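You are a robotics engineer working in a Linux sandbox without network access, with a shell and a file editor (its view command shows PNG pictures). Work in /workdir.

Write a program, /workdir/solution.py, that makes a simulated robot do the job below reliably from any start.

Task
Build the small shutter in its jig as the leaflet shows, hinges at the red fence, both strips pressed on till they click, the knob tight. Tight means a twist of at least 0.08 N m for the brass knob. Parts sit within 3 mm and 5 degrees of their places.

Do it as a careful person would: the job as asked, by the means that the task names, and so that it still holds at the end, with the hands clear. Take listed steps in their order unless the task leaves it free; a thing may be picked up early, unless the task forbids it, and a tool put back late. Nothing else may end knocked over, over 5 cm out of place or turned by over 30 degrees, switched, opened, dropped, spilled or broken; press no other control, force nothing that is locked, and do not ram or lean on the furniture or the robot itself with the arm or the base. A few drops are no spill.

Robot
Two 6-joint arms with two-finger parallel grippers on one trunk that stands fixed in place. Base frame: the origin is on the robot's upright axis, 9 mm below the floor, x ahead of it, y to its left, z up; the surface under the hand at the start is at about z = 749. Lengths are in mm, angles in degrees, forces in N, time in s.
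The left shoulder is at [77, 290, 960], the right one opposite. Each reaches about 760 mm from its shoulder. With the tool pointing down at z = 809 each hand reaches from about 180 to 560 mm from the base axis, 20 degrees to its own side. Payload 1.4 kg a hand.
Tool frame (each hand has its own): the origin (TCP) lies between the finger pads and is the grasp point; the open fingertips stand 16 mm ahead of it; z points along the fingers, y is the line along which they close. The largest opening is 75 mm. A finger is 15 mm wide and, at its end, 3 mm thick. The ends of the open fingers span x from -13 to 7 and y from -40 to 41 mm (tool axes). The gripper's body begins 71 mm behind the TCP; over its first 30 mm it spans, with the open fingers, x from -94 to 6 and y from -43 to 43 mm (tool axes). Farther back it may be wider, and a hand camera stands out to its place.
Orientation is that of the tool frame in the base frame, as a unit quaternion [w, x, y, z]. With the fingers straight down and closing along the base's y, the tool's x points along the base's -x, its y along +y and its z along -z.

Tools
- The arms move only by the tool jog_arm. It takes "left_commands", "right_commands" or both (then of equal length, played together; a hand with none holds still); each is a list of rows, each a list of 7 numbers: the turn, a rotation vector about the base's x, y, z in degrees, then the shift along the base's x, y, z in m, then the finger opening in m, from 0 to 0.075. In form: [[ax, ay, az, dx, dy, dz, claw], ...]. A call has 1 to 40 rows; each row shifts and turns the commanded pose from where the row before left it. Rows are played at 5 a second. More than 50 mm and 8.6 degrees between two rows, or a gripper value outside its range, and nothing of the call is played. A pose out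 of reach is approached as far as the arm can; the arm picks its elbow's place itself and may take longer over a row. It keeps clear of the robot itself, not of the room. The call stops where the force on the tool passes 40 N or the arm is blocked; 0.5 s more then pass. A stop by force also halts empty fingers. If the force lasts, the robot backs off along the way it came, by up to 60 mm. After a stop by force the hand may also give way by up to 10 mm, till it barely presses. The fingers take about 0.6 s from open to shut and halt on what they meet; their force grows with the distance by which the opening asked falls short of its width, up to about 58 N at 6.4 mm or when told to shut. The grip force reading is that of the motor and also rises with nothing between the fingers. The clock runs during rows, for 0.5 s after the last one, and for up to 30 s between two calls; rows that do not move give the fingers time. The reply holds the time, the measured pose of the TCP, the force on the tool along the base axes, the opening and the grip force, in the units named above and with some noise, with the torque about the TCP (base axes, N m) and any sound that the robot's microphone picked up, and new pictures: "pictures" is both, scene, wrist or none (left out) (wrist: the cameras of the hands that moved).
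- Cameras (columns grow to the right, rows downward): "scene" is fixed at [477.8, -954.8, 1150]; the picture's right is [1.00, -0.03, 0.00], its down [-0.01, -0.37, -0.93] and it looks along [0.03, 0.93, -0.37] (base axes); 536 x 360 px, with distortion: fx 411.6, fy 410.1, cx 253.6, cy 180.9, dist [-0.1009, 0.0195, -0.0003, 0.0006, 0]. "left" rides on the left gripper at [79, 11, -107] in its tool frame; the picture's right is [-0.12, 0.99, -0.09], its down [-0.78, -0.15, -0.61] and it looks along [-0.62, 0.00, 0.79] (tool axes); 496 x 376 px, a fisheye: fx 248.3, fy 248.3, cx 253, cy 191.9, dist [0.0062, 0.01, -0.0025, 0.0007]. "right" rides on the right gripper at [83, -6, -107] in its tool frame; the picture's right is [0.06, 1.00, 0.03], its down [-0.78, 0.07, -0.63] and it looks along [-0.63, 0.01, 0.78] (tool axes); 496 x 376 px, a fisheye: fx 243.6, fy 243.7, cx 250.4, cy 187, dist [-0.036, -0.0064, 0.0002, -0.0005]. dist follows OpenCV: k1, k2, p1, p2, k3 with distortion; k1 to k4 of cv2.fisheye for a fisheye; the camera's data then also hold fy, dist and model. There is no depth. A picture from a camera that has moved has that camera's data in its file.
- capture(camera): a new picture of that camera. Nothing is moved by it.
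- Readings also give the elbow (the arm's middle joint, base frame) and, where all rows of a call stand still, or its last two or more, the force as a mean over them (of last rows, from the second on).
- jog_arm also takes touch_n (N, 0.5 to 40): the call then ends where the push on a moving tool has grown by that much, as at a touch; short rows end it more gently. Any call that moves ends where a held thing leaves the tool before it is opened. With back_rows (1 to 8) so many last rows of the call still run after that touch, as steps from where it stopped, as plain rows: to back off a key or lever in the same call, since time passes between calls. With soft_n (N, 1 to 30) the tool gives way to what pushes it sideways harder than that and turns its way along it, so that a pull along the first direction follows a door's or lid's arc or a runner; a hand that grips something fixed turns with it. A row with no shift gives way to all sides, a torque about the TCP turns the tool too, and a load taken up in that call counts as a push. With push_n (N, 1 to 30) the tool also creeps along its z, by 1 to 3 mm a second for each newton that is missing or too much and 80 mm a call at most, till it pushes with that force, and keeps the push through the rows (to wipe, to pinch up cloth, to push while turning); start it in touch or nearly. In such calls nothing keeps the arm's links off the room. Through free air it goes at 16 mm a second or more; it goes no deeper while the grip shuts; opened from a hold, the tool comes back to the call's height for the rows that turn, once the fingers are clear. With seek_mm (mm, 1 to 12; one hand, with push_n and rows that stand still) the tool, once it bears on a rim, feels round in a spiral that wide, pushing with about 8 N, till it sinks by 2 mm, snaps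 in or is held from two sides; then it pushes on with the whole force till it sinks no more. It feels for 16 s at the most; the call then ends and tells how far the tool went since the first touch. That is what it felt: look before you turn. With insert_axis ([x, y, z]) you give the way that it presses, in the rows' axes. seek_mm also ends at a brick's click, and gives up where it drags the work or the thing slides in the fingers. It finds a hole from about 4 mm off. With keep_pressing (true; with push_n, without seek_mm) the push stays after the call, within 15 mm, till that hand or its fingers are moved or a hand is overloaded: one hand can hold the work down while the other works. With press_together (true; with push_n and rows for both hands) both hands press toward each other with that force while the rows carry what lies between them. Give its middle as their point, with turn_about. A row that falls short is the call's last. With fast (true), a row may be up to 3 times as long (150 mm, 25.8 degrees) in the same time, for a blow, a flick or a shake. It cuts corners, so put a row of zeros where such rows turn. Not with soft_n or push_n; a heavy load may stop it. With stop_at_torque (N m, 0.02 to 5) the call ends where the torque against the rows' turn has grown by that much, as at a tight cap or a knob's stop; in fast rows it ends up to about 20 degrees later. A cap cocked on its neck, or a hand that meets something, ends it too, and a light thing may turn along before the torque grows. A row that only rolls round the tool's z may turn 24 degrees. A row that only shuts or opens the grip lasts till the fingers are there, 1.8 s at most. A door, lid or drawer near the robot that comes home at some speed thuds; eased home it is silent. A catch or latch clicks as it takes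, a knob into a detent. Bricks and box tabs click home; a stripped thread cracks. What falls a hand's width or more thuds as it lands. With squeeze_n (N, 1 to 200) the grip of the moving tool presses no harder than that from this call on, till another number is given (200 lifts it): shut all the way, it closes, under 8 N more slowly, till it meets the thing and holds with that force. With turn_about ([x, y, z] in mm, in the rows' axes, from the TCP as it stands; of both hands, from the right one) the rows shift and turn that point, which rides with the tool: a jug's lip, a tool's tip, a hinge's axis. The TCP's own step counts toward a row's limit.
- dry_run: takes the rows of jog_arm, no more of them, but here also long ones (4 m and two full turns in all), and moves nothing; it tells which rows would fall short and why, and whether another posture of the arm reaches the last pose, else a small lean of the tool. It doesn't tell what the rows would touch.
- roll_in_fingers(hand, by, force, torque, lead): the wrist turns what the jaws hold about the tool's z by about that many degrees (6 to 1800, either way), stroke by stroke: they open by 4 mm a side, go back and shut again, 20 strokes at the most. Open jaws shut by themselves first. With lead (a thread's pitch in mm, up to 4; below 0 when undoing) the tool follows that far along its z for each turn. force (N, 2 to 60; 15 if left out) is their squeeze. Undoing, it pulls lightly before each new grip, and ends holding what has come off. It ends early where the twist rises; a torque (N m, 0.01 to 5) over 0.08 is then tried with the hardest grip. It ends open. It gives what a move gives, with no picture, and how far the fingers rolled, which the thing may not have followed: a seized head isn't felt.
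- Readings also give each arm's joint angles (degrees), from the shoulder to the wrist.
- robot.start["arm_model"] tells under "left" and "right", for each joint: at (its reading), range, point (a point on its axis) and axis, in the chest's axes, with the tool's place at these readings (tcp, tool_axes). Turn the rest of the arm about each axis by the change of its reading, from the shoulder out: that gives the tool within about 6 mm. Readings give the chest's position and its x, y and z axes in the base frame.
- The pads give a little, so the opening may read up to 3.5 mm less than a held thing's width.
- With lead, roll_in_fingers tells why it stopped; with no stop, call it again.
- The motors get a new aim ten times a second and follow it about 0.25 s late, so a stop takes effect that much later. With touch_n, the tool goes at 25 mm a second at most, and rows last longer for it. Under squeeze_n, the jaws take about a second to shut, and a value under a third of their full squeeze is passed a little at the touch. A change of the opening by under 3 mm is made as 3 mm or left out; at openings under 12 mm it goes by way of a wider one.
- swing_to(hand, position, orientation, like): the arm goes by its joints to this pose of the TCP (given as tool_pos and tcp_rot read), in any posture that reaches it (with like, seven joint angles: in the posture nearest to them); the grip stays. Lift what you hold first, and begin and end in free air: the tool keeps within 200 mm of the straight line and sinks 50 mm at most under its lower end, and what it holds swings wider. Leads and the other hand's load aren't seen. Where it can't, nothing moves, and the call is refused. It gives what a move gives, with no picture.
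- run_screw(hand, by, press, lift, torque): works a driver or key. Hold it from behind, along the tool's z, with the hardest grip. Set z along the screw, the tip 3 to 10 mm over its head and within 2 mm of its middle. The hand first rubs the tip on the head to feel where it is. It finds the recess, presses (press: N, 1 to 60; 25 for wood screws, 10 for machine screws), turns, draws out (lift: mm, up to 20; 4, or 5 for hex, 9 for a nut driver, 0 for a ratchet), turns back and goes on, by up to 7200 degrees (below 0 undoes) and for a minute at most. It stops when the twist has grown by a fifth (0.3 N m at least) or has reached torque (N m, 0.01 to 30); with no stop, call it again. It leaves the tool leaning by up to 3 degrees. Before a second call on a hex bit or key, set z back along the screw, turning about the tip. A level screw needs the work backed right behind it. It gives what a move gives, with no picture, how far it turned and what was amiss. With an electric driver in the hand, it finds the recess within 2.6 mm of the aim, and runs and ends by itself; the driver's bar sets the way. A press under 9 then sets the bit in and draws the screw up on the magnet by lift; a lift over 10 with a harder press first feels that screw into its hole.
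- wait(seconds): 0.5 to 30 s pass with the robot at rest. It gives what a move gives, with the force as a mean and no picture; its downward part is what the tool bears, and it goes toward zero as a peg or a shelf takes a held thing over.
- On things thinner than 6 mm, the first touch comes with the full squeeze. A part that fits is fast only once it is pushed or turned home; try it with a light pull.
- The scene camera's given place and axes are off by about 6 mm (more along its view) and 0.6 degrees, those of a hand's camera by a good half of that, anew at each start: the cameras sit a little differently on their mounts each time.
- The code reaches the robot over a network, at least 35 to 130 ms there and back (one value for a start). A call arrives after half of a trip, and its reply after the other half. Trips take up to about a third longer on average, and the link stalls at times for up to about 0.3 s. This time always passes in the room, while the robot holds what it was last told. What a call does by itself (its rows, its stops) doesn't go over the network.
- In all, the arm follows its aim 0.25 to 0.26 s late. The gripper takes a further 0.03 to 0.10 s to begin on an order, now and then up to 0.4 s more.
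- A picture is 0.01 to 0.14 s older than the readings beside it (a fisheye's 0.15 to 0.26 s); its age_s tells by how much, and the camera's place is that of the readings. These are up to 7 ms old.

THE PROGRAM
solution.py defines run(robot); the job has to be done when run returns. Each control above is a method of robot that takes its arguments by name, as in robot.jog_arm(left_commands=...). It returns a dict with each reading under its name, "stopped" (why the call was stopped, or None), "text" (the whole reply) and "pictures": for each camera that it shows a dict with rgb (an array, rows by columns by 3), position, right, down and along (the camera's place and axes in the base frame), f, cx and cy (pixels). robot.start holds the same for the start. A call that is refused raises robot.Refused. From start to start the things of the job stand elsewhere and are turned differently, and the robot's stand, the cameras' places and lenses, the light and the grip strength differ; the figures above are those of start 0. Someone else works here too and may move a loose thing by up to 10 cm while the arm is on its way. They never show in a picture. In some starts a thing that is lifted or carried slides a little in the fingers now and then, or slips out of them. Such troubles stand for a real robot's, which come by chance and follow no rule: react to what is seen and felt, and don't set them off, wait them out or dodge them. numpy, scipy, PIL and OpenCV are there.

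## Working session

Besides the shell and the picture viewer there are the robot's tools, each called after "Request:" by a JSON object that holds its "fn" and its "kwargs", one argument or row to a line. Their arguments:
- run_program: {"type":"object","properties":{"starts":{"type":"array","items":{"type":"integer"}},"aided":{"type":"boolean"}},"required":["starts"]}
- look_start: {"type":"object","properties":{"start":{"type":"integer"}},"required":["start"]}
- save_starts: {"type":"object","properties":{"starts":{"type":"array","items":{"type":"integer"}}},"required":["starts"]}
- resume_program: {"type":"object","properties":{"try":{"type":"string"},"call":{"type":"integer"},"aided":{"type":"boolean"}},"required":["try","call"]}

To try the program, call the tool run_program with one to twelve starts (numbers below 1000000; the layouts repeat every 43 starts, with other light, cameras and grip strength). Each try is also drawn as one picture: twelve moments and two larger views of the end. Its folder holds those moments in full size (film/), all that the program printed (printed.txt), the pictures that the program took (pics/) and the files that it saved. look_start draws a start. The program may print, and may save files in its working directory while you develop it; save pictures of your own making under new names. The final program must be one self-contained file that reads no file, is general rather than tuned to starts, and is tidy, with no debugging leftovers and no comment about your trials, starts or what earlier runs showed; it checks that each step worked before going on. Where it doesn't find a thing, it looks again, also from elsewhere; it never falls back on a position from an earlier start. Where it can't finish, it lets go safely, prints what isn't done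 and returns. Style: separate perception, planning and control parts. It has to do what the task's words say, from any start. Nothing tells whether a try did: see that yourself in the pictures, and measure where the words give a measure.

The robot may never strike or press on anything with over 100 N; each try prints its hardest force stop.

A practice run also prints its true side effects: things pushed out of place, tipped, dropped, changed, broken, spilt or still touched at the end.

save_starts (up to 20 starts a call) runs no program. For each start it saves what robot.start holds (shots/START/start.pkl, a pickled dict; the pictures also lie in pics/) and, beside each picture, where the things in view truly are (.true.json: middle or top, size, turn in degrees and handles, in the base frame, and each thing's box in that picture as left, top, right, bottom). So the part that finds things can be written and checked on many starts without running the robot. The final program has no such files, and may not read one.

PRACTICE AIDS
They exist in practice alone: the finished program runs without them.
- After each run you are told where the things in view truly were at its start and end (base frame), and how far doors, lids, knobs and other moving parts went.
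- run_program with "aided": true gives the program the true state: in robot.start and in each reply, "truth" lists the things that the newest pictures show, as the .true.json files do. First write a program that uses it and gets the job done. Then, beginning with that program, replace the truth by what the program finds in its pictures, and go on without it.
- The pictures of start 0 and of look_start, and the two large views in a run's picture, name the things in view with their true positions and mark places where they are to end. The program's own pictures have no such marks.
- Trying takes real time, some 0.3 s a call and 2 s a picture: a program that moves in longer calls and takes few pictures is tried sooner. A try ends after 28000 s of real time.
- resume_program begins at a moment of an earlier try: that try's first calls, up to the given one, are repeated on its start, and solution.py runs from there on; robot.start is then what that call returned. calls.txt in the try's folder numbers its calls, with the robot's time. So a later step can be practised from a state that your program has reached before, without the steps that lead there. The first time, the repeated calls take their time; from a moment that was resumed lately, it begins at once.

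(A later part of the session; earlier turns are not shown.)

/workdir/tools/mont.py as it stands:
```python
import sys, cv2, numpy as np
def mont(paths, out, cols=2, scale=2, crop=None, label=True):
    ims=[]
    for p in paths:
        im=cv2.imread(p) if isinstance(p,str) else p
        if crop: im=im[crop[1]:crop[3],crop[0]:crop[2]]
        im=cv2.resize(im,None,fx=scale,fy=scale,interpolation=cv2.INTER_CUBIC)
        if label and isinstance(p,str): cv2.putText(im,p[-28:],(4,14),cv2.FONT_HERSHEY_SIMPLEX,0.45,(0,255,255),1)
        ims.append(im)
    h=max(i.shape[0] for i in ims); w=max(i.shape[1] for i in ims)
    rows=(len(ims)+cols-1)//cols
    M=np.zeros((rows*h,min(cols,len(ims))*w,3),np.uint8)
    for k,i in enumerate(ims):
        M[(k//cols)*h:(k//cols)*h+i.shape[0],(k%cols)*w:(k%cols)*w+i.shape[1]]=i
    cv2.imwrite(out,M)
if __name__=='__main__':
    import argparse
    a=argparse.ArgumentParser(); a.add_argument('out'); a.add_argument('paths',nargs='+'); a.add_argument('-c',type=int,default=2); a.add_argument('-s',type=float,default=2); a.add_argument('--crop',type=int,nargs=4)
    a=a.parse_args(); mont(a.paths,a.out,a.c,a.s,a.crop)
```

```bash
cd /workdir; cat src/b_perception.py
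```

```text
# ======================================================================================================================
# Perception: pictures, one filter for the places of things and the errors of the arms, and finding things
# ======================================================================================================================


def read_joints(hand, reply):
    """The joint angles of a reply in this file's convention, sharpened by the tool position read with them."""
    joints = np.array(reply[hand + '_joint angles'], float)[[0, 1, 3, 4, 5, 6]] - [0, 0, 0, 0, 90, 0]
    if hand == 'left':
        joints[[0, 4, 5]] *= -1
    frames = joint_frames(hand, joints)
    at = frames[6][:3, 3]
    rates = (adjoint(shift(*-at)) @ joint_twists(frames))[:3]
    return joints + rates.T @ np.linalg.solve(rates @ rates.T + 8 * np.eye(3), reply[hand + '_tool_pos'] - at)


def resample(image, pixels, order=cv2.INTER_LINEAR):
    """The image at a two-dimensional array of pixel positions."""
    return cv2.remap(image, pixels.astype(np.float32), None, order)


class Lens:
    def __init__(self, picture):
        self.focal = np.array([picture['f'], picture.get('fy', picture['f'])])
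        self.centre = np.array([picture['cx'], picture['cy']])
        self.bend = np.r_[picture['dist'][::-1], 1]
        self.size = picture['rgb'].shape[:2]

    def project(self, points):
        radius = np.hypot(points[..., 0], points[..., 1]) + 1e-9
        angle = np.minimum(np.arctan2(radius, points[..., 2]), 1.6)
        return points[..., :2] * (angle * np.polyval(self.bend, angle ** 2) / radius)[..., None] * self.focal + self.centre

    def clear_field(self, bodies):
        """The pixels inside the lens's circle that none of the bodies (posed in the camera frame) covers."""
        covered = np.ones(self.size, np.uint8)
        cv2.circle(covered, np.int32(self.centre), self.size[1] // 2 - 5, 0, -1)
        for shape, pose in bodies:
            for corners in shape.corners:
                ends = apply(pose, corners)
                points = np.linspace(ends[:, None], ends[None], 7).reshape(-1, 3)
                points = points[unit(points)[:, 2] > 0.25]
                if len(points) > 2 and norm(ends).min() > 35:
                    cv2.fillConvexPoly(covered, cv2.convexHull(np.int32(self.project(points).round())), 1)
        covered[[0, -1]] = 1
        return 1 - cv2.dilate(covered, np.ones((7, 7), np.uint8))


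class View:
    """A picture of a hand camera, with the posture of both arms when it was taken."""

    def __init__(self, hand, picture, joints, gaps):
        self.hand, self.joints, self.gaps, self.picture = hand, joints, gaps, picture
        red, green, blue = cv2.split(cv2.GaussianBlur(picture['rgb'].astype(np.float32), (0, 0), 0.7) + 12)
        light = 0.3 * red + 0.59 * green + 0.11 * blue
        self.tones = cv2.merge([np.log(light), np.log(green * blue) / 2 - np.log(red), light, (green + blue) / 2 - red])
        self.blueness = np.log(blue / green)
        self.clear = None

    def slopes(self, blur):
        """Steps of lightness and coolness, indexed by tone, row, column and direction."""
        soft = cv2.GaussianBlur(self.tones[..., :2], (0, 0), blur)
        steps = np.stack([cv2.Sobel(soft, -1, 1, 0), cv2.Sobel(soft, -1, 0, 1)], -1) * (2.5 * blur / 8)
        return np.ascontiguousarray(steps.transpose(2, 0, 1, 3))

    def steps_across(self, edges, pixels, reach=6.0):
        """For each edge sample, where the picture steps along its normal in the expected sense, and how strongly."""
        offsets = np.arange(-reach - 1, reach + 1.01, 0.5)
        line = pixels[:, None] + offsets[:, None] * edges.normal[:, None]
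        along = edges.normal[:, None, ::-1] * [1.1, -1.1]
        profile = sum(resample(self.tones, line + k * along, cv2.INTER_CUBIC) for k in (-1, 0, 1)) / 3
        change = profile[:, 2:] - profile[:, :-2]
        size = np.hypot(change[..., 2], change[..., 3])
        before, here, after = size[:, :-2], size[:, 1:-1], size[:, 2:]
        expected = change[np.arange(len(pixels)), 1:-1, edges.tone] * edges.sense[:, None]
        strength = np.minimum(here / (profile[:, 2:-2, 2].clip(0) + 30), 0.15)
        strength *= (here > before) & (here >= after) & ((expected > 0.025) | (edges.sense[:, None] == 0)) & (strength > 0.02)
        fraction = (after - before) / np.maximum(2 * here - before - after, 1e-6)
        return offsets[2:-2] + 0.25 * fraction.clip(-1, 1), strength


class Node:
    """A frame whose pose in its parent is estimated by the scene's filter."""

    def __init__(self, scene, parent, local, spread):
        self.scene, self.parent, self.local = scene, parent, local
        self.block = scene.enrol(self, spread)

    @property
    def pose(self):
        return self.parent.pose @ self.local if self.parent else self.local

    def own_twists(self):
        return adjoint(self.pose)

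    def twists(self):
        """How this frame moves in the base frame with each number of the filter's state."""
        matrix = self.parent.twists() if self.parent else np.zeros((6, len(self.scene.doubt)))
        matrix[:, self.block] = self.own_twists()
        return matrix

    def nudge(self, change):
        self.local = self.local @ from_twist(change)


class Thing(Node):
    def __init__(self, scene, kind):
        super().__init__(scene, scene.table, np.eye(4), np.zeros(6))
        self.kind, self.shape, self.found = kind, SHAPES[kind], False

    @property
    def half(self):
        return self.shape.half * self.scene.scale

    def body(self, pose=None):
        return self.shape, (self.pose if pose is None else pose) @ np.diag([self.scene.scale] * 3 + [1])


class Tool(Node):
    """Where a hand truly is: each joint has a fixed offset, sags under weight and has some play."""
    PLAY = 0.12

    def __init__(self, scene, hand):
        self.hand, self.joints, self.gap, self.cache = hand, np.zeros(6), OPEN, (None, None, None)
        shoulder = Node(scene, None, shift(*SHOULDER[hand]), [1.5, 1.5, 1.5, 0.5, 0.5, 0.1])
        super().__init__(scene, shoulder, np.r_[np.zeros(6), 0, 0.03, 0.03, 0.5, 0.4, 0, np.zeros(6)],
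                         [0.6, 0.6, 0.8, 1.5, 1.5, 1.5, 0, 0.06, 0.08, 0.3, 0.3, 0.3] + [self.PLAY] * 6)

    def errors(self, joints):
        return self.local[:6] + self.local[6:12] * weight_torques(joint_frames(self.hand, joints)) + self.local[12:]

    def frames_at(self, joints):
        mount = self.parent.pose @ shift(*-SHOULDER[self.hand])
        return [mount @ frame for frame in joint_frames(self.hand, joints + self.errors(joints))]

    def joints_for(self, pose):
        """The readings at which the tool truly has this pose."""
        true = backward(self.hand, shift(*SHOULDER[self.hand]) @ inv(self.parent.pose) @ pose)
        return true - self.errors(true - self.errors(true))

    @property
    def frames(self):
        if self.cache[0] is not self.joints or self.cache[1] is not self.local:
            self.cache = self.joints, self.local, self.frames_at(self.joints)
        return self.cache[2]

    @property
    def pose(self):
        return self.frames[6]

    def bodies(self):
        return arm_bodies(self.frames, self.gap)

    def own_twists(self):
        twists = joint_twists(self.frames)
        return np.c_[twists, twists * weight_torques(self.frames), twists]

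    def nudge(self, change):
        self.local = self.local + change

    def follow(self, joints, gap):
        """Takes new readings; what was known about the play fades as the joints move."""
        keep = np.exp(-np.abs(joints - self.joints) / 15 - norm(joints - self.joints) / 100)
        play = np.arange(self.block.stop - 6, self.block.stop)
        self.joints, self.gap, self.local = joints, gap, self.local * np.r_[np.ones(12), keep]
        doubt = self.scene.doubt
        doubt[play] *= keep[:, None]
        doubt[:, play] *= keep
        doubt[play, play] += (1 - keep ** 2) * self.PLAY ** 2


class Match:
    """How many samples of a thing's long and of its short edges were in view, and how many of them were seen."""

    def __init__(self, counts=(0, 0, 0, 0)):
        self.counts = np.array(counts, float)
        self.long, self.long_seen, self.short, self.short_seen = counts
        self.total, self.seen = self.long + self.short, self.long_seen + self.short_seen
        self.share = self.seen / max(self.total, 1)
        self.score = self.seen - 0.45 * self.total

    def __add__(self, other):
        return Match(self.counts + other.counts)


class Scene:
    """All that is believed about the bench and the arms, with one covariance; its first number is the kit's size."""

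    def __init__(self, start):
        self.scale, self.doubt, self.nodes = 1.0, np.array([[0.025 ** 2]]), []
        self.random = np.random.default_rng(0)
        self.table = Node(self, None, shift(z=740.0), [0, 0, 9, 0, 0, 0])
        self.tools, self.cameras, self.lenses, self.grey = {}, {}, {}, dict.fromkeys(HANDS, 0.0)
        for hand in HANDS:
            picture = start['pictures'][hand]
            tool = self.tools[hand] = Tool(self, hand)
            tool.joints = read_joints(hand, start)
            given = shift(*picture['position'])
            given[:3, :3] = Rotation.from_matrix(np.c_[picture['right'], picture['down'], picture['along']]).as_matrix()
            self.cameras[hand] = Node(self, tool, inv(forward(hand, tool.joints)) @ given, [2.5, 2.5, 3.5, .2, .2, .2])
            self.lenses[hand] = Lens(picture)
        self.things = [Thing(self, kind) for kind in list(SHAPES) + ['cross rail'] + ['slat'] * 7]
        self.jig = self.all('jig')[0]

    def all(self, *kinds):
        return [thing for thing in self.things if thing.kind.endswith(kinds)]

    def known(self):
        return [thing for thing in self.things if thing.found]

    # ---- the filter

    def enrol(self, node, spread):
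        block = slice(len(self.doubt), len(self.doubt) + len(spread))
        self.doubt = np.pad(self.doubt, (0, len(spread)))
        self.doubt[block, block] = np.diag(np.square(spread))
        self.nodes.append(node)
        return block

    def nudge(self, change):
        self.scale += change[0]
        for node in self.nodes:
            if change[node.block].any():
                node.nudge(change[node.block])

    def save(self):
        return self.scale, self.doubt.copy(), [dict(vars(node)) for node in self.nodes]

    def restore(self, saved):
        self.scale, self.doubt = saved[0], saved[1].copy()
        for node, fields in zip(self.nodes, saved[2]):
            vars(node).update(fields)

    def put(self, thing, parent, local, spread):
        """Believes a thing to be at this pose in its parent; the spread is given along the thing's own axes."""
        thing.parent, thing.local, thing.found = parent, local, True
        grows = local[:3, 3] * ([0, 0, 1] if parent is self.table else isinstance(parent, Thing))
        relation = np.zeros((6, len(self.doubt)))
        relation[:3, 0] = grows @ local[:3, :3] / self.scale
        self.relate(thing, relation)
        self.loosen(thing, spread)

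    def relate(self, thing, relation):
        self.doubt[thing.block] = relation @ self.doubt
        self.doubt[:, thing.block] = self.doubt @ relation.T

    def loosen(self, thing, spread, frame=None):
        """Allows that a thing has moved by about this much, along its own axes or those of the given frame."""
        motion = np.diag(spread) if frame is None else adjoint(inv(thing.pose) @ frame) * spread
        self.doubt[thing.block, thing.block] += motion @ motion.T

    def attach(self, thing, parent):
        """Lets a thing ride with another parent from where it is."""
        self.relate(thing, adjoint(inv(thing.pose)) @ (thing.twists() - parent.twists()))
        thing.parent, thing.local = parent, inv(parent.pose) @ thing.pose

    def spread(self, thing, other):
        """The standard deviation of a thing's pose against another frame, along the thing's axes."""
        relation = adjoint(inv(thing.pose)) @ (thing.twists() - other.twists())
        return np.sqrt(np.abs(np.diag(relation @ self.doubt @ relation.T)))

    def constrain(self, thing, parent, local, spread):
        """Takes in that a thing must be about at this pose in the given frame."""
        relation = adjoint(inv(thing.pose)) @ (thing.twists() - parent.twists())
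        gain = self.doubt @ relation.T @ inv(relation @ self.doubt @ relation.T + np.diag(np.square(spread)))
        self.nudge(gain @ to_twist(inv(thing.pose) @ parent.pose @ local))
        self.doubt -= gain @ relation @ self.doubt

    # ---- what a picture should show

    def enter(self, view):
        """Sets the arms as they were for this view and gives the pose of its camera."""
        for hand in HANDS:
            self.tools[hand].follow(view.joints[hand], view.gaps[hand])
        camera = self.cameras[view.hand].pose
        if view.clear is None:
            bodies = self.tools[view.hand].bodies()[:3] + self.tools[OTHER[view.hand]].bodies() + [(CHEST, shift())]
            view.clear = self.lenses[view.hand].clear_field([(shape, inv(camera) @ pose) for shape, pose in bodies])
        return camera

    def cast(self, origin, rays):
        """What each ray meets first: how far along, which material and the normal there."""
        depth = (self.table.pose[2, 3] - origin[2]) / np.minimum(rays[:, 2], -1e-6)
        material, normal = np.full(len(rays), WOOD), np.tile([0.0, 0, 1], (len(rays), 1))
        for thing in self.known():
            shape, pose = thing.body()
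            back = inv(pose)
            index, along, piece, facing = shape.cast(apply(back, origin), rays @ back[:3, :3].T)
            nearer = along < depth[index]
            index = index[nearer]
            depth[index], material[index] = along[nearer], shape.material[piece[nearer]]
            normal[index] = unit(facing[nearer] @ pose[:3, :3].T)
        return depth, material, normal

    def edges_at(self, hand, points, tangents):
        """Pixels and pixel normals of edge points in the camera frame, and how the pixels move with a twist there."""
        lens = self.lenses[hand]
        pixels = lens.project(points)
        slide = np.stack([lens.project(points + step) - pixels for step in 0.01 * np.eye(3)], -1) * 100
        direction = np.einsum('nij,nj->ni', slide, tangents)
        spin = np.radians(np.cross(points[:, None], slide))
        return pixels, unit(direction)[:, ::-1] * [-1, 1], np.concatenate([slide, spin], -1)

    def outline(self, view, things, short=True):
        """The samples of the things' edges that should show in a view, and the step in tone to expect at each."""
        camera = self.enter(view)
        eye, rows = camera[:3, 3], []
        for number, thing in enumerate(things):
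            pose, samples = inv(camera) @ thing.pose, thing.shape.samples
            rows.append(np.c_[apply(pose, samples[:, :3] * self.scale), samples[:, 3:6] @ pose[:3, :3].T,
                              samples[:, 6:], samples[:, :3] @ pose[:3, :3].T, np.full(len(samples), number)])
        rows = np.vstack(rows)
        across = np.cross(rows[:, 3:6], unit(rows[:, :3]))
        rows[:, :3] += self.scale * rows[:, 6:7] * unit(across)
        in_view = resample(view.clear, self.lenses[view.hand].project(rows[:, None, :3]), cv2.INTER_NEAREST)[:, 0]
        rows = rows[(in_view > 0) & (norm(across) > 0.3) & (norm(rows[:, :3]) < 620) & (short | (rows[:, 8] > 40))]
        rays = rows[:, :3] @ camera[:3, :3].T
        rows = rows[(1 - self.cast(eye, rays)[0]) * norm(rays) < 0.8 + rows[:, 6]]

        points, count = rows[:, :3], len(rows)
        pixels, normal, motion = self.edges_at(view.hand, points, rows[:, 3:6])
        aside = unit(np.cross(rows[:, 3:6], points))
        aside *= 2.2 / np.einsum('ni,nij,nj->n', normal, motion[..., :3], aside)[:, None]
        rays = np.vstack([points - aside, points + aside]) @ camera[:3, :3].T
        depth, material, facing = self.cast(eye, rays)
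        away = (depth[:, None] * rays).reshape(2, count, 3) - points @ camera[:3, :3].T
        material, facing = material.reshape(2, count), facing.reshape(2, count, 3)
        adjoins = (np.abs((away * facing).sum(-1)) < 0.2 + rows[:, 6] + (rows[:, 8] < 2.5)) & (norm(away) < 25)
        is_hole = rows[:, 7] >= 0
        material[1, is_hole & (material[1] == GREEN)] = DARK
        light = LIGHTNESS[material] + 0.7 * facing[..., 2].clip(0) - 0.25 * ~adjoins
        lighter, cooler = light[1] - light[0], COOLNESS[material[1]] - COOLNESS[material[0]]
        tone = (np.abs(cooler) > 0.3).astype(int)
        step = np.where(tone, cooler, lighter)
        in_front = ~adjoins & (depth.reshape(2, count) < 1) & (facing[..., 2] < 0.99)
        shiny = (material == BRASS).sum(0) == 1
        use = adjoins.any(0) & ((np.abs(step) > 0.17) | shiny) & ~in_front.any(0) & (material != BRASS).any(0)
        tone[shiny], step[shiny] = 0, 0
        use &= ~((rows[:, 6] > 0) & adjoins.all(0) & (material[0] == material[1]))

        owner = rows[:, 12].astype(int)
        moves = np.zeros((count, 2, 6 * len(things) + 2))
        for number in range(len(things)):
            moves[owner == number, :, 6 * number:6 * number + 6] = motion[owner == number]
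        moves[..., -2] = np.einsum('nij,nj->ni', motion[..., :3], rows[:, 9:12])
        moves[..., -1] = normal * -np.sign(lighter)[:, None]
        return SimpleNamespace(pixels=pixels[use], normal=normal[use], moves=moves[use], tone=tone[use],
                               sense=np.sign(step[use]), owner=owner[use], short=rows[use, 8] < 40,
                               trust=np.where((adjoins & (facing[..., 2] > 0.9) & (material != WOOD)).any(0), 1, 0.4)[use])

    # ---- fitting it to the picture

    def align_roughly(self, view, edges, prior):
        """Searches the uncertain directions at random, on blurred pictures, for the best overlay of the edges."""
        values, vectors = np.linalg.eigh(prior)
        root = vectors * np.sqrt(values.clip(0))
        some = self.random.permutation(len(edges.pixels))[:350]
        moves = edges.moves[some] @ root
        normal = edges.normal[some]
        if np.percentile(norm(np.einsum('ni,nik->nk', normal, moves)), 97) < 1.5:
            return np.zeros(len(prior))
        modes = np.linalg.svd(moves.reshape(-1, len(prior)), full_matrices=False)[2][:6]
        moves, sense = moves @ modes.T, edges.sense[some, None]
        mean, scatter, limit = np.zeros(len(modes)), 1.5 * np.eye(len(modes)), np.array(view.clear.shape[::-1]) - 1
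        for blur, count in ((3.5, 900), (2.5, 400), (1.7, 300), (1.2, 200), (1.0, 200)):
            tries = np.vstack([mean, 0 * mean, self.random.multivariate_normal(mean, scatter, count)])
            u, v = np.clip(edges.pixels[some, :, None] + moves @ tries.T + 0.5, 0, limit[:, None]).astype(int).swapaxes(0, 1)
            steps = np.einsum('nti,ni->nt', view.slopes(blur)[edges.tone[some, None], v, u], normal)
            steps = np.where(sense, steps * sense, np.abs(steps))
            fit = np.where(view.clear[v, u], np.tanh(steps.clip(0) / 0.25), 0.3) * (1 + edges.tone[some, None])
            best = tries[np.argsort(0.004 * norm(tries) ** 2 - fit.mean(0))[:count // 25]]
            mean, scatter = best[:3].mean(0), 1.2 * np.cov(best.T) + 0.1 * scatter
        return root @ modes.T @ best[0]

    @staticmethod
    def align_finely(view, edges, prior, drawn_at, guess):
        """Robust least squares on the edges. Gives their information, its vector and which samples were seen."""
        rates = np.einsum('ni,nik->nk', edges.normal, edges.moves)
        offsets, strength = view.steps_across(edges, edges.pixels + edges.moves @ (guess - drawn_at))
        offsets += (rates @ guess)[:, None]
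        every = np.arange(len(rates))
        for width in (2.5, 2.0, 1.5, 1.2, 1.0, 0.8, 0.8):
            miss = offsets - (rates @ guess)[:, None]
            choice = (strength * np.exp(-0.5 * (miss / (width + 0.5)) ** 2)).argmax(1)
            miss = np.where(strength[every, choice] > 0, miss[every, choice], 99)
            weight = edges.trust * (strength[every, choice] / 0.1).clip(0, 1) / (1 + (miss / width) ** 2) ** 2
            seen = np.exp(-(miss / 1.2) ** 4)
            if width < 1:
                weight *= (np.bincount(edges.owner, seen) > 0.35 * np.bincount(edges.owner) + 2)[edges.owner]
            weighted = rates.T * weight / (0.7 * width) ** 2
            information, vector = weighted @ rates, weighted @ offsets[every, choice]
            guess = prior @ np.linalg.solve(np.eye(len(prior)) + information @ prior, vector)
        return information, vector, seen

    def absorb(self, view, draw, relation, noise):
        """One filter update from the edges that draw() predicts; relation ties their motion to the state."""
        prior = relation @ self.doubt @ relation.T + noise
        change = np.zeros(len(self.doubt))
        for attempt in range(3):
            edges = draw()
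            if len(edges.pixels) < 6:
                self.nudge(-change)
                return edges, np.zeros(len(edges.pixels))
            drawn_at = relation @ change
            guess = drawn_at if attempt else self.align_roughly(view, edges, prior)
            information, vector, seen = self.align_finely(view, edges, prior, drawn_at, guess)
            gain = self.doubt @ relation.T @ inv(np.eye(len(prior)) + information @ prior)
            self.nudge(gain @ vector - change)
            change = gain @ vector
            if np.abs(edges.moves @ (relation @ change - drawn_at)).max() < 2.5:
                break
        self.doubt -= gain @ information @ relation @ self.doubt
        self.doubt = (self.doubt + self.doubt.T) / 2
        return edges, seen

    def track(self, view, things, short=True):
        """Corrects the belief by the outlines of these things in a view, and tells how well each matched."""
        camera = self.enter(view)
        size = 6 * len(things) + 2
        relation, noise = np.zeros((size, len(self.doubt))), np.zeros((size, size))
        relation[-2, 0], noise[-1, -1] = 1, 0.25 ** 2
        camera_twists = self.cameras[view.hand].twists()
        for number, thing in enumerate(things):
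            block = slice(6 * number, 6 * number + 6)
            relation[block] = adjoint(inv(camera)) @ (thing.twists() - camera_twists)
            seen_as = inv(camera) @ thing.pose
            blur = (0.1 + norm(seen_as[:3, 3]) / 1500) * MODEL_ROUGHNESS.get(thing.kind, 1)
            motion = adjoint(seen_as) * blur * np.r_[1, 1, 1, 40 / thing.half[[1, 0, 0]].clip(12)]
            noise[block, block] = motion @ motion.T
        edges, seen = self.absorb(view, lambda: self.outline(view, things, short), relation, noise)
        matches = {}
        for number, thing in enumerate(things):
            long, short = (edges.owner == number) & ~edges.short, (edges.owner == number) & edges.short
            matches[thing] = Match((long.sum(), seen[long].sum(), short.sum(), seen[short].sum()))
        return matches

    def calibrate_mount(self, view):
        """Finds where the camera sits on the hand from the outline of the open fingers."""
        self.enter(view)
        camera, half_gap = self.cameras[view.hand], view.gaps[view.hand] / 2
        rows = np.vstack([Shape().line(a, b) for a, b in zip(FINGER_OUTLINE, FINGER_OUTLINE[1:])])
        points, tangents = rows[:, :3] + [0, half_gap, 0], rows[:, 3:6]
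        points, tangents = np.r_[points, points * [1, -1, 1]], np.r_[tangents, tangents * [-1, 1, -1]]
        ones = np.ones(len(points), int)

        def draw():
            back = inv(camera.local)
            pixels, normal, moves = self.edges_at(view.hand, apply(back, points), tangents @ back[:3, :3].T)
            return SimpleNamespace(pixels=pixels, normal=normal, moves=moves, tone=0 * ones, sense=ones,
                                   owner=0 * ones, trust=2 * ones)

        view.clear = np.ones_like(view.clear)
        self.absorb(view, draw, -np.eye(len(self.doubt))[camera.block], np.diag([0.02, 0.02, 0.1, 0, 0, 0]))
        view.clear = None
        on_fingers = [(6, y, z) for y in range(-30, 31, 10) for z in (-74, -78, -82)]
        self.grey[view.hand] = self.lenses[view.hand].project(apply(inv(camera.local), on_fingers))


MODEL_ROUGHNESS = {'jig': 2, 'knob': 3, 'rack': 6}
FITTINGS = ('jig', 'rack', 'rest', 'leaflet')
```

```bash
cd /workdir; cat src/c_finder.py; cat tools/dev.py tools/ed.py; cat /tmp/sv.py
```

```text
class Plan:
    """The coolness of a level square around a point, merged from several views, as seen from above."""
    CELL = 2.5

    def __init__(self, scene, views, middle, reach, height, tone=lambda view: view.tones[..., 1]):
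        self.middle, self.reach = np.array(middle[:2]), reach
        x, y = np.meshgrid(*[np.arange(-reach, reach + 1, self.CELL) + m for m in self.middle])
        self.points = np.dstack([x, y, np.full_like(x, scene.table.pose[2, 3] + height)]).astype(np.float32)
        total, weights = np.zeros(x.shape), np.full(x.shape, 1e-9)
        for view in views:
            camera = scene.enter(view)
            local = apply(inv(camera).astype(np.float32), self.points)
            pixels = scene.lenses[view.hand].project(local)
            steep = (camera[2, 3] - self.points[..., 2]) / norm(local)
            weight = resample(view.clear, pixels, cv2.INTER_NEAREST) * (steep > 0.3) * steep ** 8
            total += weight * (resample(tone(view), pixels) - np.median(resample(tone(view), scene.grey[view.hand][None])))
            weights += weight
        self.seen = weights > 1e-6
        self.coolness = (total / weights).astype(np.float32)

    def along(self, pose, xs, y):
        cells = (apply(pose, np.c_[xs, 0 * xs + y, 0 * xs])[:, :2] - self.middle + self.reach) / self.CELL
        return resample(self.coolness, cells[None])[0]

    def spots(self, boxes, count, apart, sense=1, where=True):
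        """Level poses at which a pattern of boxes (x, y, length, width, weight) fits best, with their scores."""
        size = len(self.coolness)
        values = np.where(self.seen, self.coolness, np.median(self.coolness[self.seen]) if self.seen.any() else 0)
        values = np.float32(sense * values)
        best, heading = np.full((size, size), -np.inf, np.float32), np.zeros((size, size))
        for angle in np.arange(0, 180, 2.5):
            matrix = cv2.getRotationMatrix2D([self.reach / self.CELL] * 2, angle, 1)
            turned = cv2.warpAffine(values, matrix, (size, size), borderMode=cv2.BORDER_REPLICATE)

            def mean(x, y, length, width):
                box = cv2.blur(turned, [2 * int(side / self.CELL / 2) + 1 for side in (length, width)])
                return np.roll(box, (-round(y / self.CELL), -round(x / self.CELL)), (0, 1))

            score = cv2.warpAffine(boxes(mean), matrix, (size, size), flags=cv2.WARP_INVERSE_MAP | cv2.INTER_LINEAR)
            heading[score > best] = angle
            best = np.maximum(best, score)
        best[~(self.seen & where)] = -np.inf
        found = []
        while len(found) < count and best.max() > 0.04:
            cell = np.unravel_index(best.argmax(), best.shape)
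            pose = shift(*self.points[cell][:2]) @ turn('z', heading[cell])
            found.append((best[cell], pose))
            best[(np.abs(apply(inv(pose), self.points)[..., :2]) < apart).all(-1)] = -np.inf
        return found


def bar_pattern(length, width):
    """A bar that is cooler than both its sides in each of its thirds, and cooler than what lies beyond its ends."""
    def score(mean):
        thirds = [mean(x, 0, length / 3, width - 4) for x in (-length / 3, 0, length / 3)]
        sides = [mean(0, y * (width / 2 + 9), length, 10) for y in (-1, 1)]
        ends = sum(mean(x * (length / 2 - 12), 0, 20, width - 4) - mean(x * (length / 2 + 12), 0, 20, width - 4)
                   for x in (-1, 1))
        return 0.7 * (np.minimum.reduce(thirds) - 0.7 * np.maximum(*sides) - 0.3 * np.minimum(*sides)) + 0.15 * ends
    return score


def comb_pattern(scale):
    """Eight slats side by side in their rack."""
    def score(mean):
        pitch, length = RACK_PITCH * scale, 140 * scale
        return (sum(mean(0, (k - 3.5) * pitch, length, 7) for k in range(8)) / 8
                - sum(mean(0, (k - 4) * pitch, length, 7) for k in range(9)) / 9)
    return score


ROUGHLY_LEVEL = np.array([6, 4, 0.1, 0.1, 0.05, 1.5])


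class Finder:
    """Finds things whose place isn't known: guesses from plans of the bench, each tested on the pictures."""

    def __init__(self, scene):
        self.scene = scene

    def best_views(self, views, thing, count):
        """The views that together show most of a thing."""
        points, worth = apply(thing.body()[1], thing.shape.samples[::4, :3]), []
        for view in views:
            camera = self.scene.enter(view)
            local = apply(inv(camera), points)
            clear = resample(view.clear, self.scene.lenses[view.hand].project(local[:, None]), cv2.INTER_NEAREST)[:, 0]
            worth.append(clear * (camera[2, 3] - points[:, 2]) ** 2 / norm(local) ** 3)
        worth, chosen = np.array(worth), []
        for _ in range(min(count, len(views))):
            chosen.append(worth.sum(1).argmax())
            worth *= np.where(worth[chosen[-1]] > 0, 0.5, 1)
            worth[chosen] = -1
        return [views[k] for k in chosen]

    def settle_on(self, views, guesses, least=0.6):
        """Tries guesses (thing, parent, local pose, spread) on the views and keeps the best if it is good enough."""
        scene, before, results = self.scene, self.scene.save(), []
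        for thing, parent, local, spread in guesses:
            scene.put(thing, parent, local, spread)
            if not results:
                views = self.best_views(views, thing, 3)
            match = sum((scene.track(view, [thing])[thing] for view in views), Match())
            trace('guess', thing.kind, thing.pose[:3, 3], match.counts, match.share, match.score)
            results.append((match, thing, scene.save()))
            scene.restore(before)
        match, thing, after = max(results, key=lambda result: result[0].score)
        if match.share < least or match.seen < 12:
            return None
        scene.restore(after)
        return thing

    def lying(self, thing, spot, height=0.0):
        return spot @ shift(z=thing.half[2] + height * self.scene.scale)

    def jig(self, views):
        """The jig is found by its red fence."""
        scene, fences = self.scene, []
        for view in views:
            plan = Plan(scene, [view], (500, 0), 450, JIG_RIM)
            fences += [(score, spot, view) for score, spot in plan.spots(bar_pattern(334, 12), 1, 0, sense=-1)]
        for _, spot, view in sorted(fences, key=lambda fence: -fence[0])[:3]:
            guesses = [(scene.jig, scene.table, spot @ turn('z', angle) @ shift(y=-104), [8, 4, 0, 0.02, 0.02, 1.5])
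                       for angle in (0, 180)]
            if self.settle_on([view], guesses, least=0.55):
                return

    def unexplained(self, points):
        """Which points are on the bench, in front of the leaflet and not on a loose thing that is known."""
        on_jig = apply(inv(self.scene.jig.pose), points)
        free = (np.abs(on_jig[..., 0]) < 680) & (on_jig[..., 1] > -260) & (on_jig[..., 1] < 560)
        for thing in self.scene.known():
            local = apply(inv(thing.pose), points)
            if thing.kind == 'leaflet':
                free &= (local[..., 1] < 0) | (np.abs(local[..., 0]) > thing.half[0] + 0.1 * local[..., 1])
            elif thing.kind not in FITTINGS:
                local = apply(inv(thing.pose), points * [1, 1, 0] + [0, 0, thing.pose[2, 3]])
                free &= (np.abs(local) > thing.half + 5).any(-1)
        return free

    def leaflet(self, views):
        """The leaflet's foot is a long step from wood to paper behind the red fence."""
        scene, leaflet = self.scene, self.scene.all('leaflet')[0]
        plan = Plan(scene, views, apply(scene.jig.pose, [0, 280, 0]), 550, 0)
        on_jig = apply(inv(scene.jig.pose), plan.points)
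        behind = (np.abs(on_jig[..., 0]) < 220) & (on_jig[..., 1] > 125) & (on_jig[..., 1] < 420)

        plan.coolness = plan.coolness.clip(np.percentile(plan.coolness[behind], 15), None)

        def foot(mean):
            steps = np.sort([mean(x, 6, 90, 8) - mean(x, -8, 90, 10) for x in (-135, -45, 45, 135)], 0)
            return np.maximum(steps[:3].mean(0), -steps[1:].mean(0))

        for score, spot in plan.spots(foot, 4, (100, 15), where=behind):
            facing = spot[:3, 1] @ scene.jig.pose[:3, 1]
            spot = spot @ turn('z', 180 * (facing < 0))
            xs = np.arange(-350, 351, 5.0)
            step = plan.along(spot, xs, 6) - plan.along(spot, xs, -7)
            usual = np.median(step[40:100])
            if abs(facing) > 0.8 and usual > 0.05:
                gain = np.cumsum(step.clip(0, 0.7 * usual) - 0.3 * usual)
                width = xs - xs[:, None]
                merit = np.where((width > 370) & (width < 500), gain - gain[:, None], -np.inf)
                ends = xs[list(np.unravel_index(merit.argmax(), merit.shape))]
                leaflet.shape = leaflet_shape((np.ptp(ends) / 2 + 5) / scene.scale)
                scene.put(leaflet, scene.jig, inv(scene.jig.local) @ spot @ shift(ends.mean(), -2), np.zeros(6))
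                return

    def knob(self, views):
        """The knob is a small spot that is yellower than the wood around it."""
        scene, knob = self.scene, self.scene.all('knob')[0]
        plan = Plan(scene, views, apply(scene.jig.pose, [0, 100, 0]), 450, 18, lambda view: view.blueness)
        free = self.unexplained(plan.points) & plan.seen
        blue = np.where(plan.seen, plan.coolness, 9).clip(None, np.percentile(plan.coolness[free], 50))
        disc = cv2.getStructuringElement(cv2.MORPH_ELLIPSE, (17, 17))
        yellow = free * cv2.GaussianBlur(cv2.morphologyEx(blue, cv2.MORPH_BLACKHAT, disc), (0, 0), 2.5)
        for _ in range(3):
            spot = plan.points[np.unravel_index(yellow.argmax(), yellow.shape)]
            trace('round', spot, yellow.max())
            guess = knob, scene.table, self.lying(knob, shift(*spot[:2])), [4, 4, 0.1, 0.1, 0.1, 0]
            if yellow.max() < 0.04 or self.settle_on(views, [guess]):
                return
            yellow[norm(plan.points - spot) < 25] = 0

    def parts(self, views, things):
        """Finds stiles, strips and rails that lie as they were laid out."""
        scene = self.scene
        plan = Plan(scene, views, apply(scene.jig.pose, [0, 80, 0]), 750, 20)
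        for kinds, length in ((('stile', 'strip'), 310), (('rail',), 194)):
            free = self.unexplained(plan.points)
            for _, spot in plan.spots(bar_pattern(length * scene.scale, 33), 7, (length / 2, 24), where=free):
                missing = {thing.kind: thing for thing in things if thing.kind.endswith(kinds) and not thing.found}
                guesses = [(thing, scene.table, self.lying(thing, spot @ turn('z', angle), REST_TOP * ('strip' in kind)),
                            ROUGHLY_LEVEL) for kind, thing in missing.items() for angle in (0, 180)[:1 + ('stile' in kind)]]
                if guesses:
                    self.settle_on(views, guesses)

    def rack(self, views):
        scene, rack = self.scene, self.scene.all('rack')[0]
        plan = Plan(scene, views, apply(scene.jig.pose, [0, 80, 0]), 750, 22)
        for _, spot in plan.spots(comb_pattern(scene.scale), 3, (60, 15), where=self.unexplained(plan.points)):
            before = scene.save()
            scene.put(rack, scene.table, spot, [6, 5, 0, 0.02, 0.02, 1.5])
            for k, slat in enumerate(scene.all('slat')):
                local = self.lying(slat, shift(y=(k - 3.5) * RACK_PITCH * scene.scale), RACK_FLOOR)
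                scene.put(slat, rack, local, [0, 0.5, 0.3, 3, 0.1, 0.5])
            chosen = self.best_views(views, rack, 3)
            for view in chosen:
                scene.track(view, scene.all('slat'), short=False)
            good = [self.settle_on(chosen, [(slat, rack, slat.local, [10, 0.5, 0.3, 3, 0.1, 0.3])], least=0.4)
                    for slat in scene.all('slat')]
            if all(good):
                return
            scene.restore(before)
import os; os.environ["OPENBLAS_NUM_THREADS"]="1"
import sys,glob,pickle,time,os
sys.path.insert(0,'/workdir/tools')
for _f in sorted(glob.glob('/workdir/src/[a-x]_*.py')): exec(compile(open(_f).read(),_f,'exec'))
from mont import mont
np.set_printoptions(precision=2,suppress=True,linewidth=170)
def survey_views(path):
    log=pickle.load(open(path,'rb')); st=log[0][1]; V=[]
    def mk(h,r,p): return View(h,p,{k:read_joints(k,r) for k in HANDS},{k:r[k+'_finger_gap'] for k in HANDS})
    V=[mk(h,st,st['pictures'][h]) for h in HANDS]
    for e in log[1:]:
        if e[0]=='go': r=e[4]
        if e[0]=='shot': V.append(mk(e[1],r,e[4]['pictures'][e[1]]))
    return st,V
def overlay(sc,v,things=None,k=2,text=''):
    sv=sc.save(); e=sc.outline(v,things or sc.known()); sc.restore(sv)
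    im=cv2.resize(v.picture['rgb'][...,::-1],None,fx=k,fy=k,interpolation=cv2.INTER_CUBIC)
    cv2.drawContours(im,cv2.findContours(cv2.resize(v.clear,None,fx=k,fy=k),cv2.RETR_LIST,cv2.CHAIN_APPROX_SIMPLE)[0],-1,(255,0,255),1)
    if len(e.pixels):
        o,s=v.steps_across(e,e.pixels); ok=((np.abs(o)<1.1)&(s>0)).any(1)
        for p,g in zip(e.pixels,ok): cv2.circle(im,tuple(np.round(((p+.5)*k-.5)*4).astype(int)),5,(255,0,0) if g else (0,0,255),-1,cv2.LINE_AA,2)
    cv2.putText(im,text,(4,16),0,.55,(0,255,255),2)
    return im
def yaw(T): return np.degrees(np.arctan2(T[1,0],T[0,0]))
def rectify(sc,v,T,xr,yr,k=4,grid=10):
    a,b=np.meshgrid(np.arange(xr[0],xr[1],1/k),np.arange(yr[1],yr[0],-1/k)); cam=sc.enter(v)
    im=resample(np.ascontiguousarray(v.picture['rgb'][...,::-1]),sc.lenses[v.hand].project(apply(inv(cam)@T,np.dstack([a,b,0*a])*sc.scale)),cv2.INTER_CUBIC)
    for x in range(-1000,1000,grid):
        for y in range(-1000,1000,grid):
            i,j=int(round((yr[1]-y)*k)),int(round((x-xr[0])*k))
            if 0<=i<im.shape[0] and 0<=j<im.shape[1]:
                big=x%(5*grid)==0 and y%(5*grid)==0; cv2.circle(im,(j,i),2 if big else 1,(0,0,255) if big else (255,0,0),-1)
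                if big: cv2.putText(im,f'{x},{y}',(j+3,i-3),0,.4,(0,255,255))
    return im

def trace(*a): pass
def alltruth(s):
    log=pickle.load(open(f'/workdir/runs/010_start{s}/log.pkl','rb')); T={}
    for e in log:
        for t in e[-1].get('truth',[]): T[(t['name'],tuple(t['centre']))]=t
    return list(T.values())
import glob
def sub(f,a,b,n=1):
    p=glob.glob(f'/workdir/src/{f}_*.py')[0]; s=open(p).read(); assert s.count(a)>=1,('missing',a[:60]); assert n!=1 or s.count(a)==1,('multi',a[:60]); open(p,'w').write(s.replace(a,b))
def span(f,a,z,b):
    p=glob.glob(f'/workdir/src/{f}_*.py')[0]; s=open(p).read(); assert s.count(a)==1,('count',s.count(a),a); i=s.index(a); j=s.index(z,i+len(a)) if z else len(s); open(p,'w').write(s[:i]+b+s[j:])
exec(open('/workdir/tools/dev.py').read())
ims=[];out={}
def trace(*a):
    if a[0]=='round' or a[1]=='knob' or (a[1]=='slat' and a[4]<.55): print('    ',*[np.round(x,2) if not isinstance(x,str) else x for x in a])
for s in (2,4,15,17,18,22,29,30):
    st,V=survey_views(f'runs/010_start{s}/log.pkl'); sc=Scene(st); F=Finder(sc); t0=time.time()
    for v in V[:6]: sc.calibrate_mount(v)
    F.jig(V[:6])
    for v in F.best_views(V,sc.jig,10): sc.track(v,[sc.jig])
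    F.leaflet(V); F.parts(V,sc.all('stile','strip','rail'))
    for v in V: sc.track(v,[t for t in sc.known() if t.kind!='leaflet'])
    F.rack(V)
    F.knob(V); L=sc.all('leaflet')[0]
    T=alltruth(s); print(s,'missing',{t.kind for t in sc.things if not t.found},round(time.time()-t0,1),[(t['size'][0],t['centre'],t['yaw']) for t in T if 'leaflet' in t['name'] or 'knob' in t['name']], round(L.half[0]*2),apply(L.pose,[0,.458*L.half[0],0]), round(yaw(L.pose)))
    out[s]=(sc,V)
pickle.dump(out,open('/tmp/sv.pkl','wb'))
```

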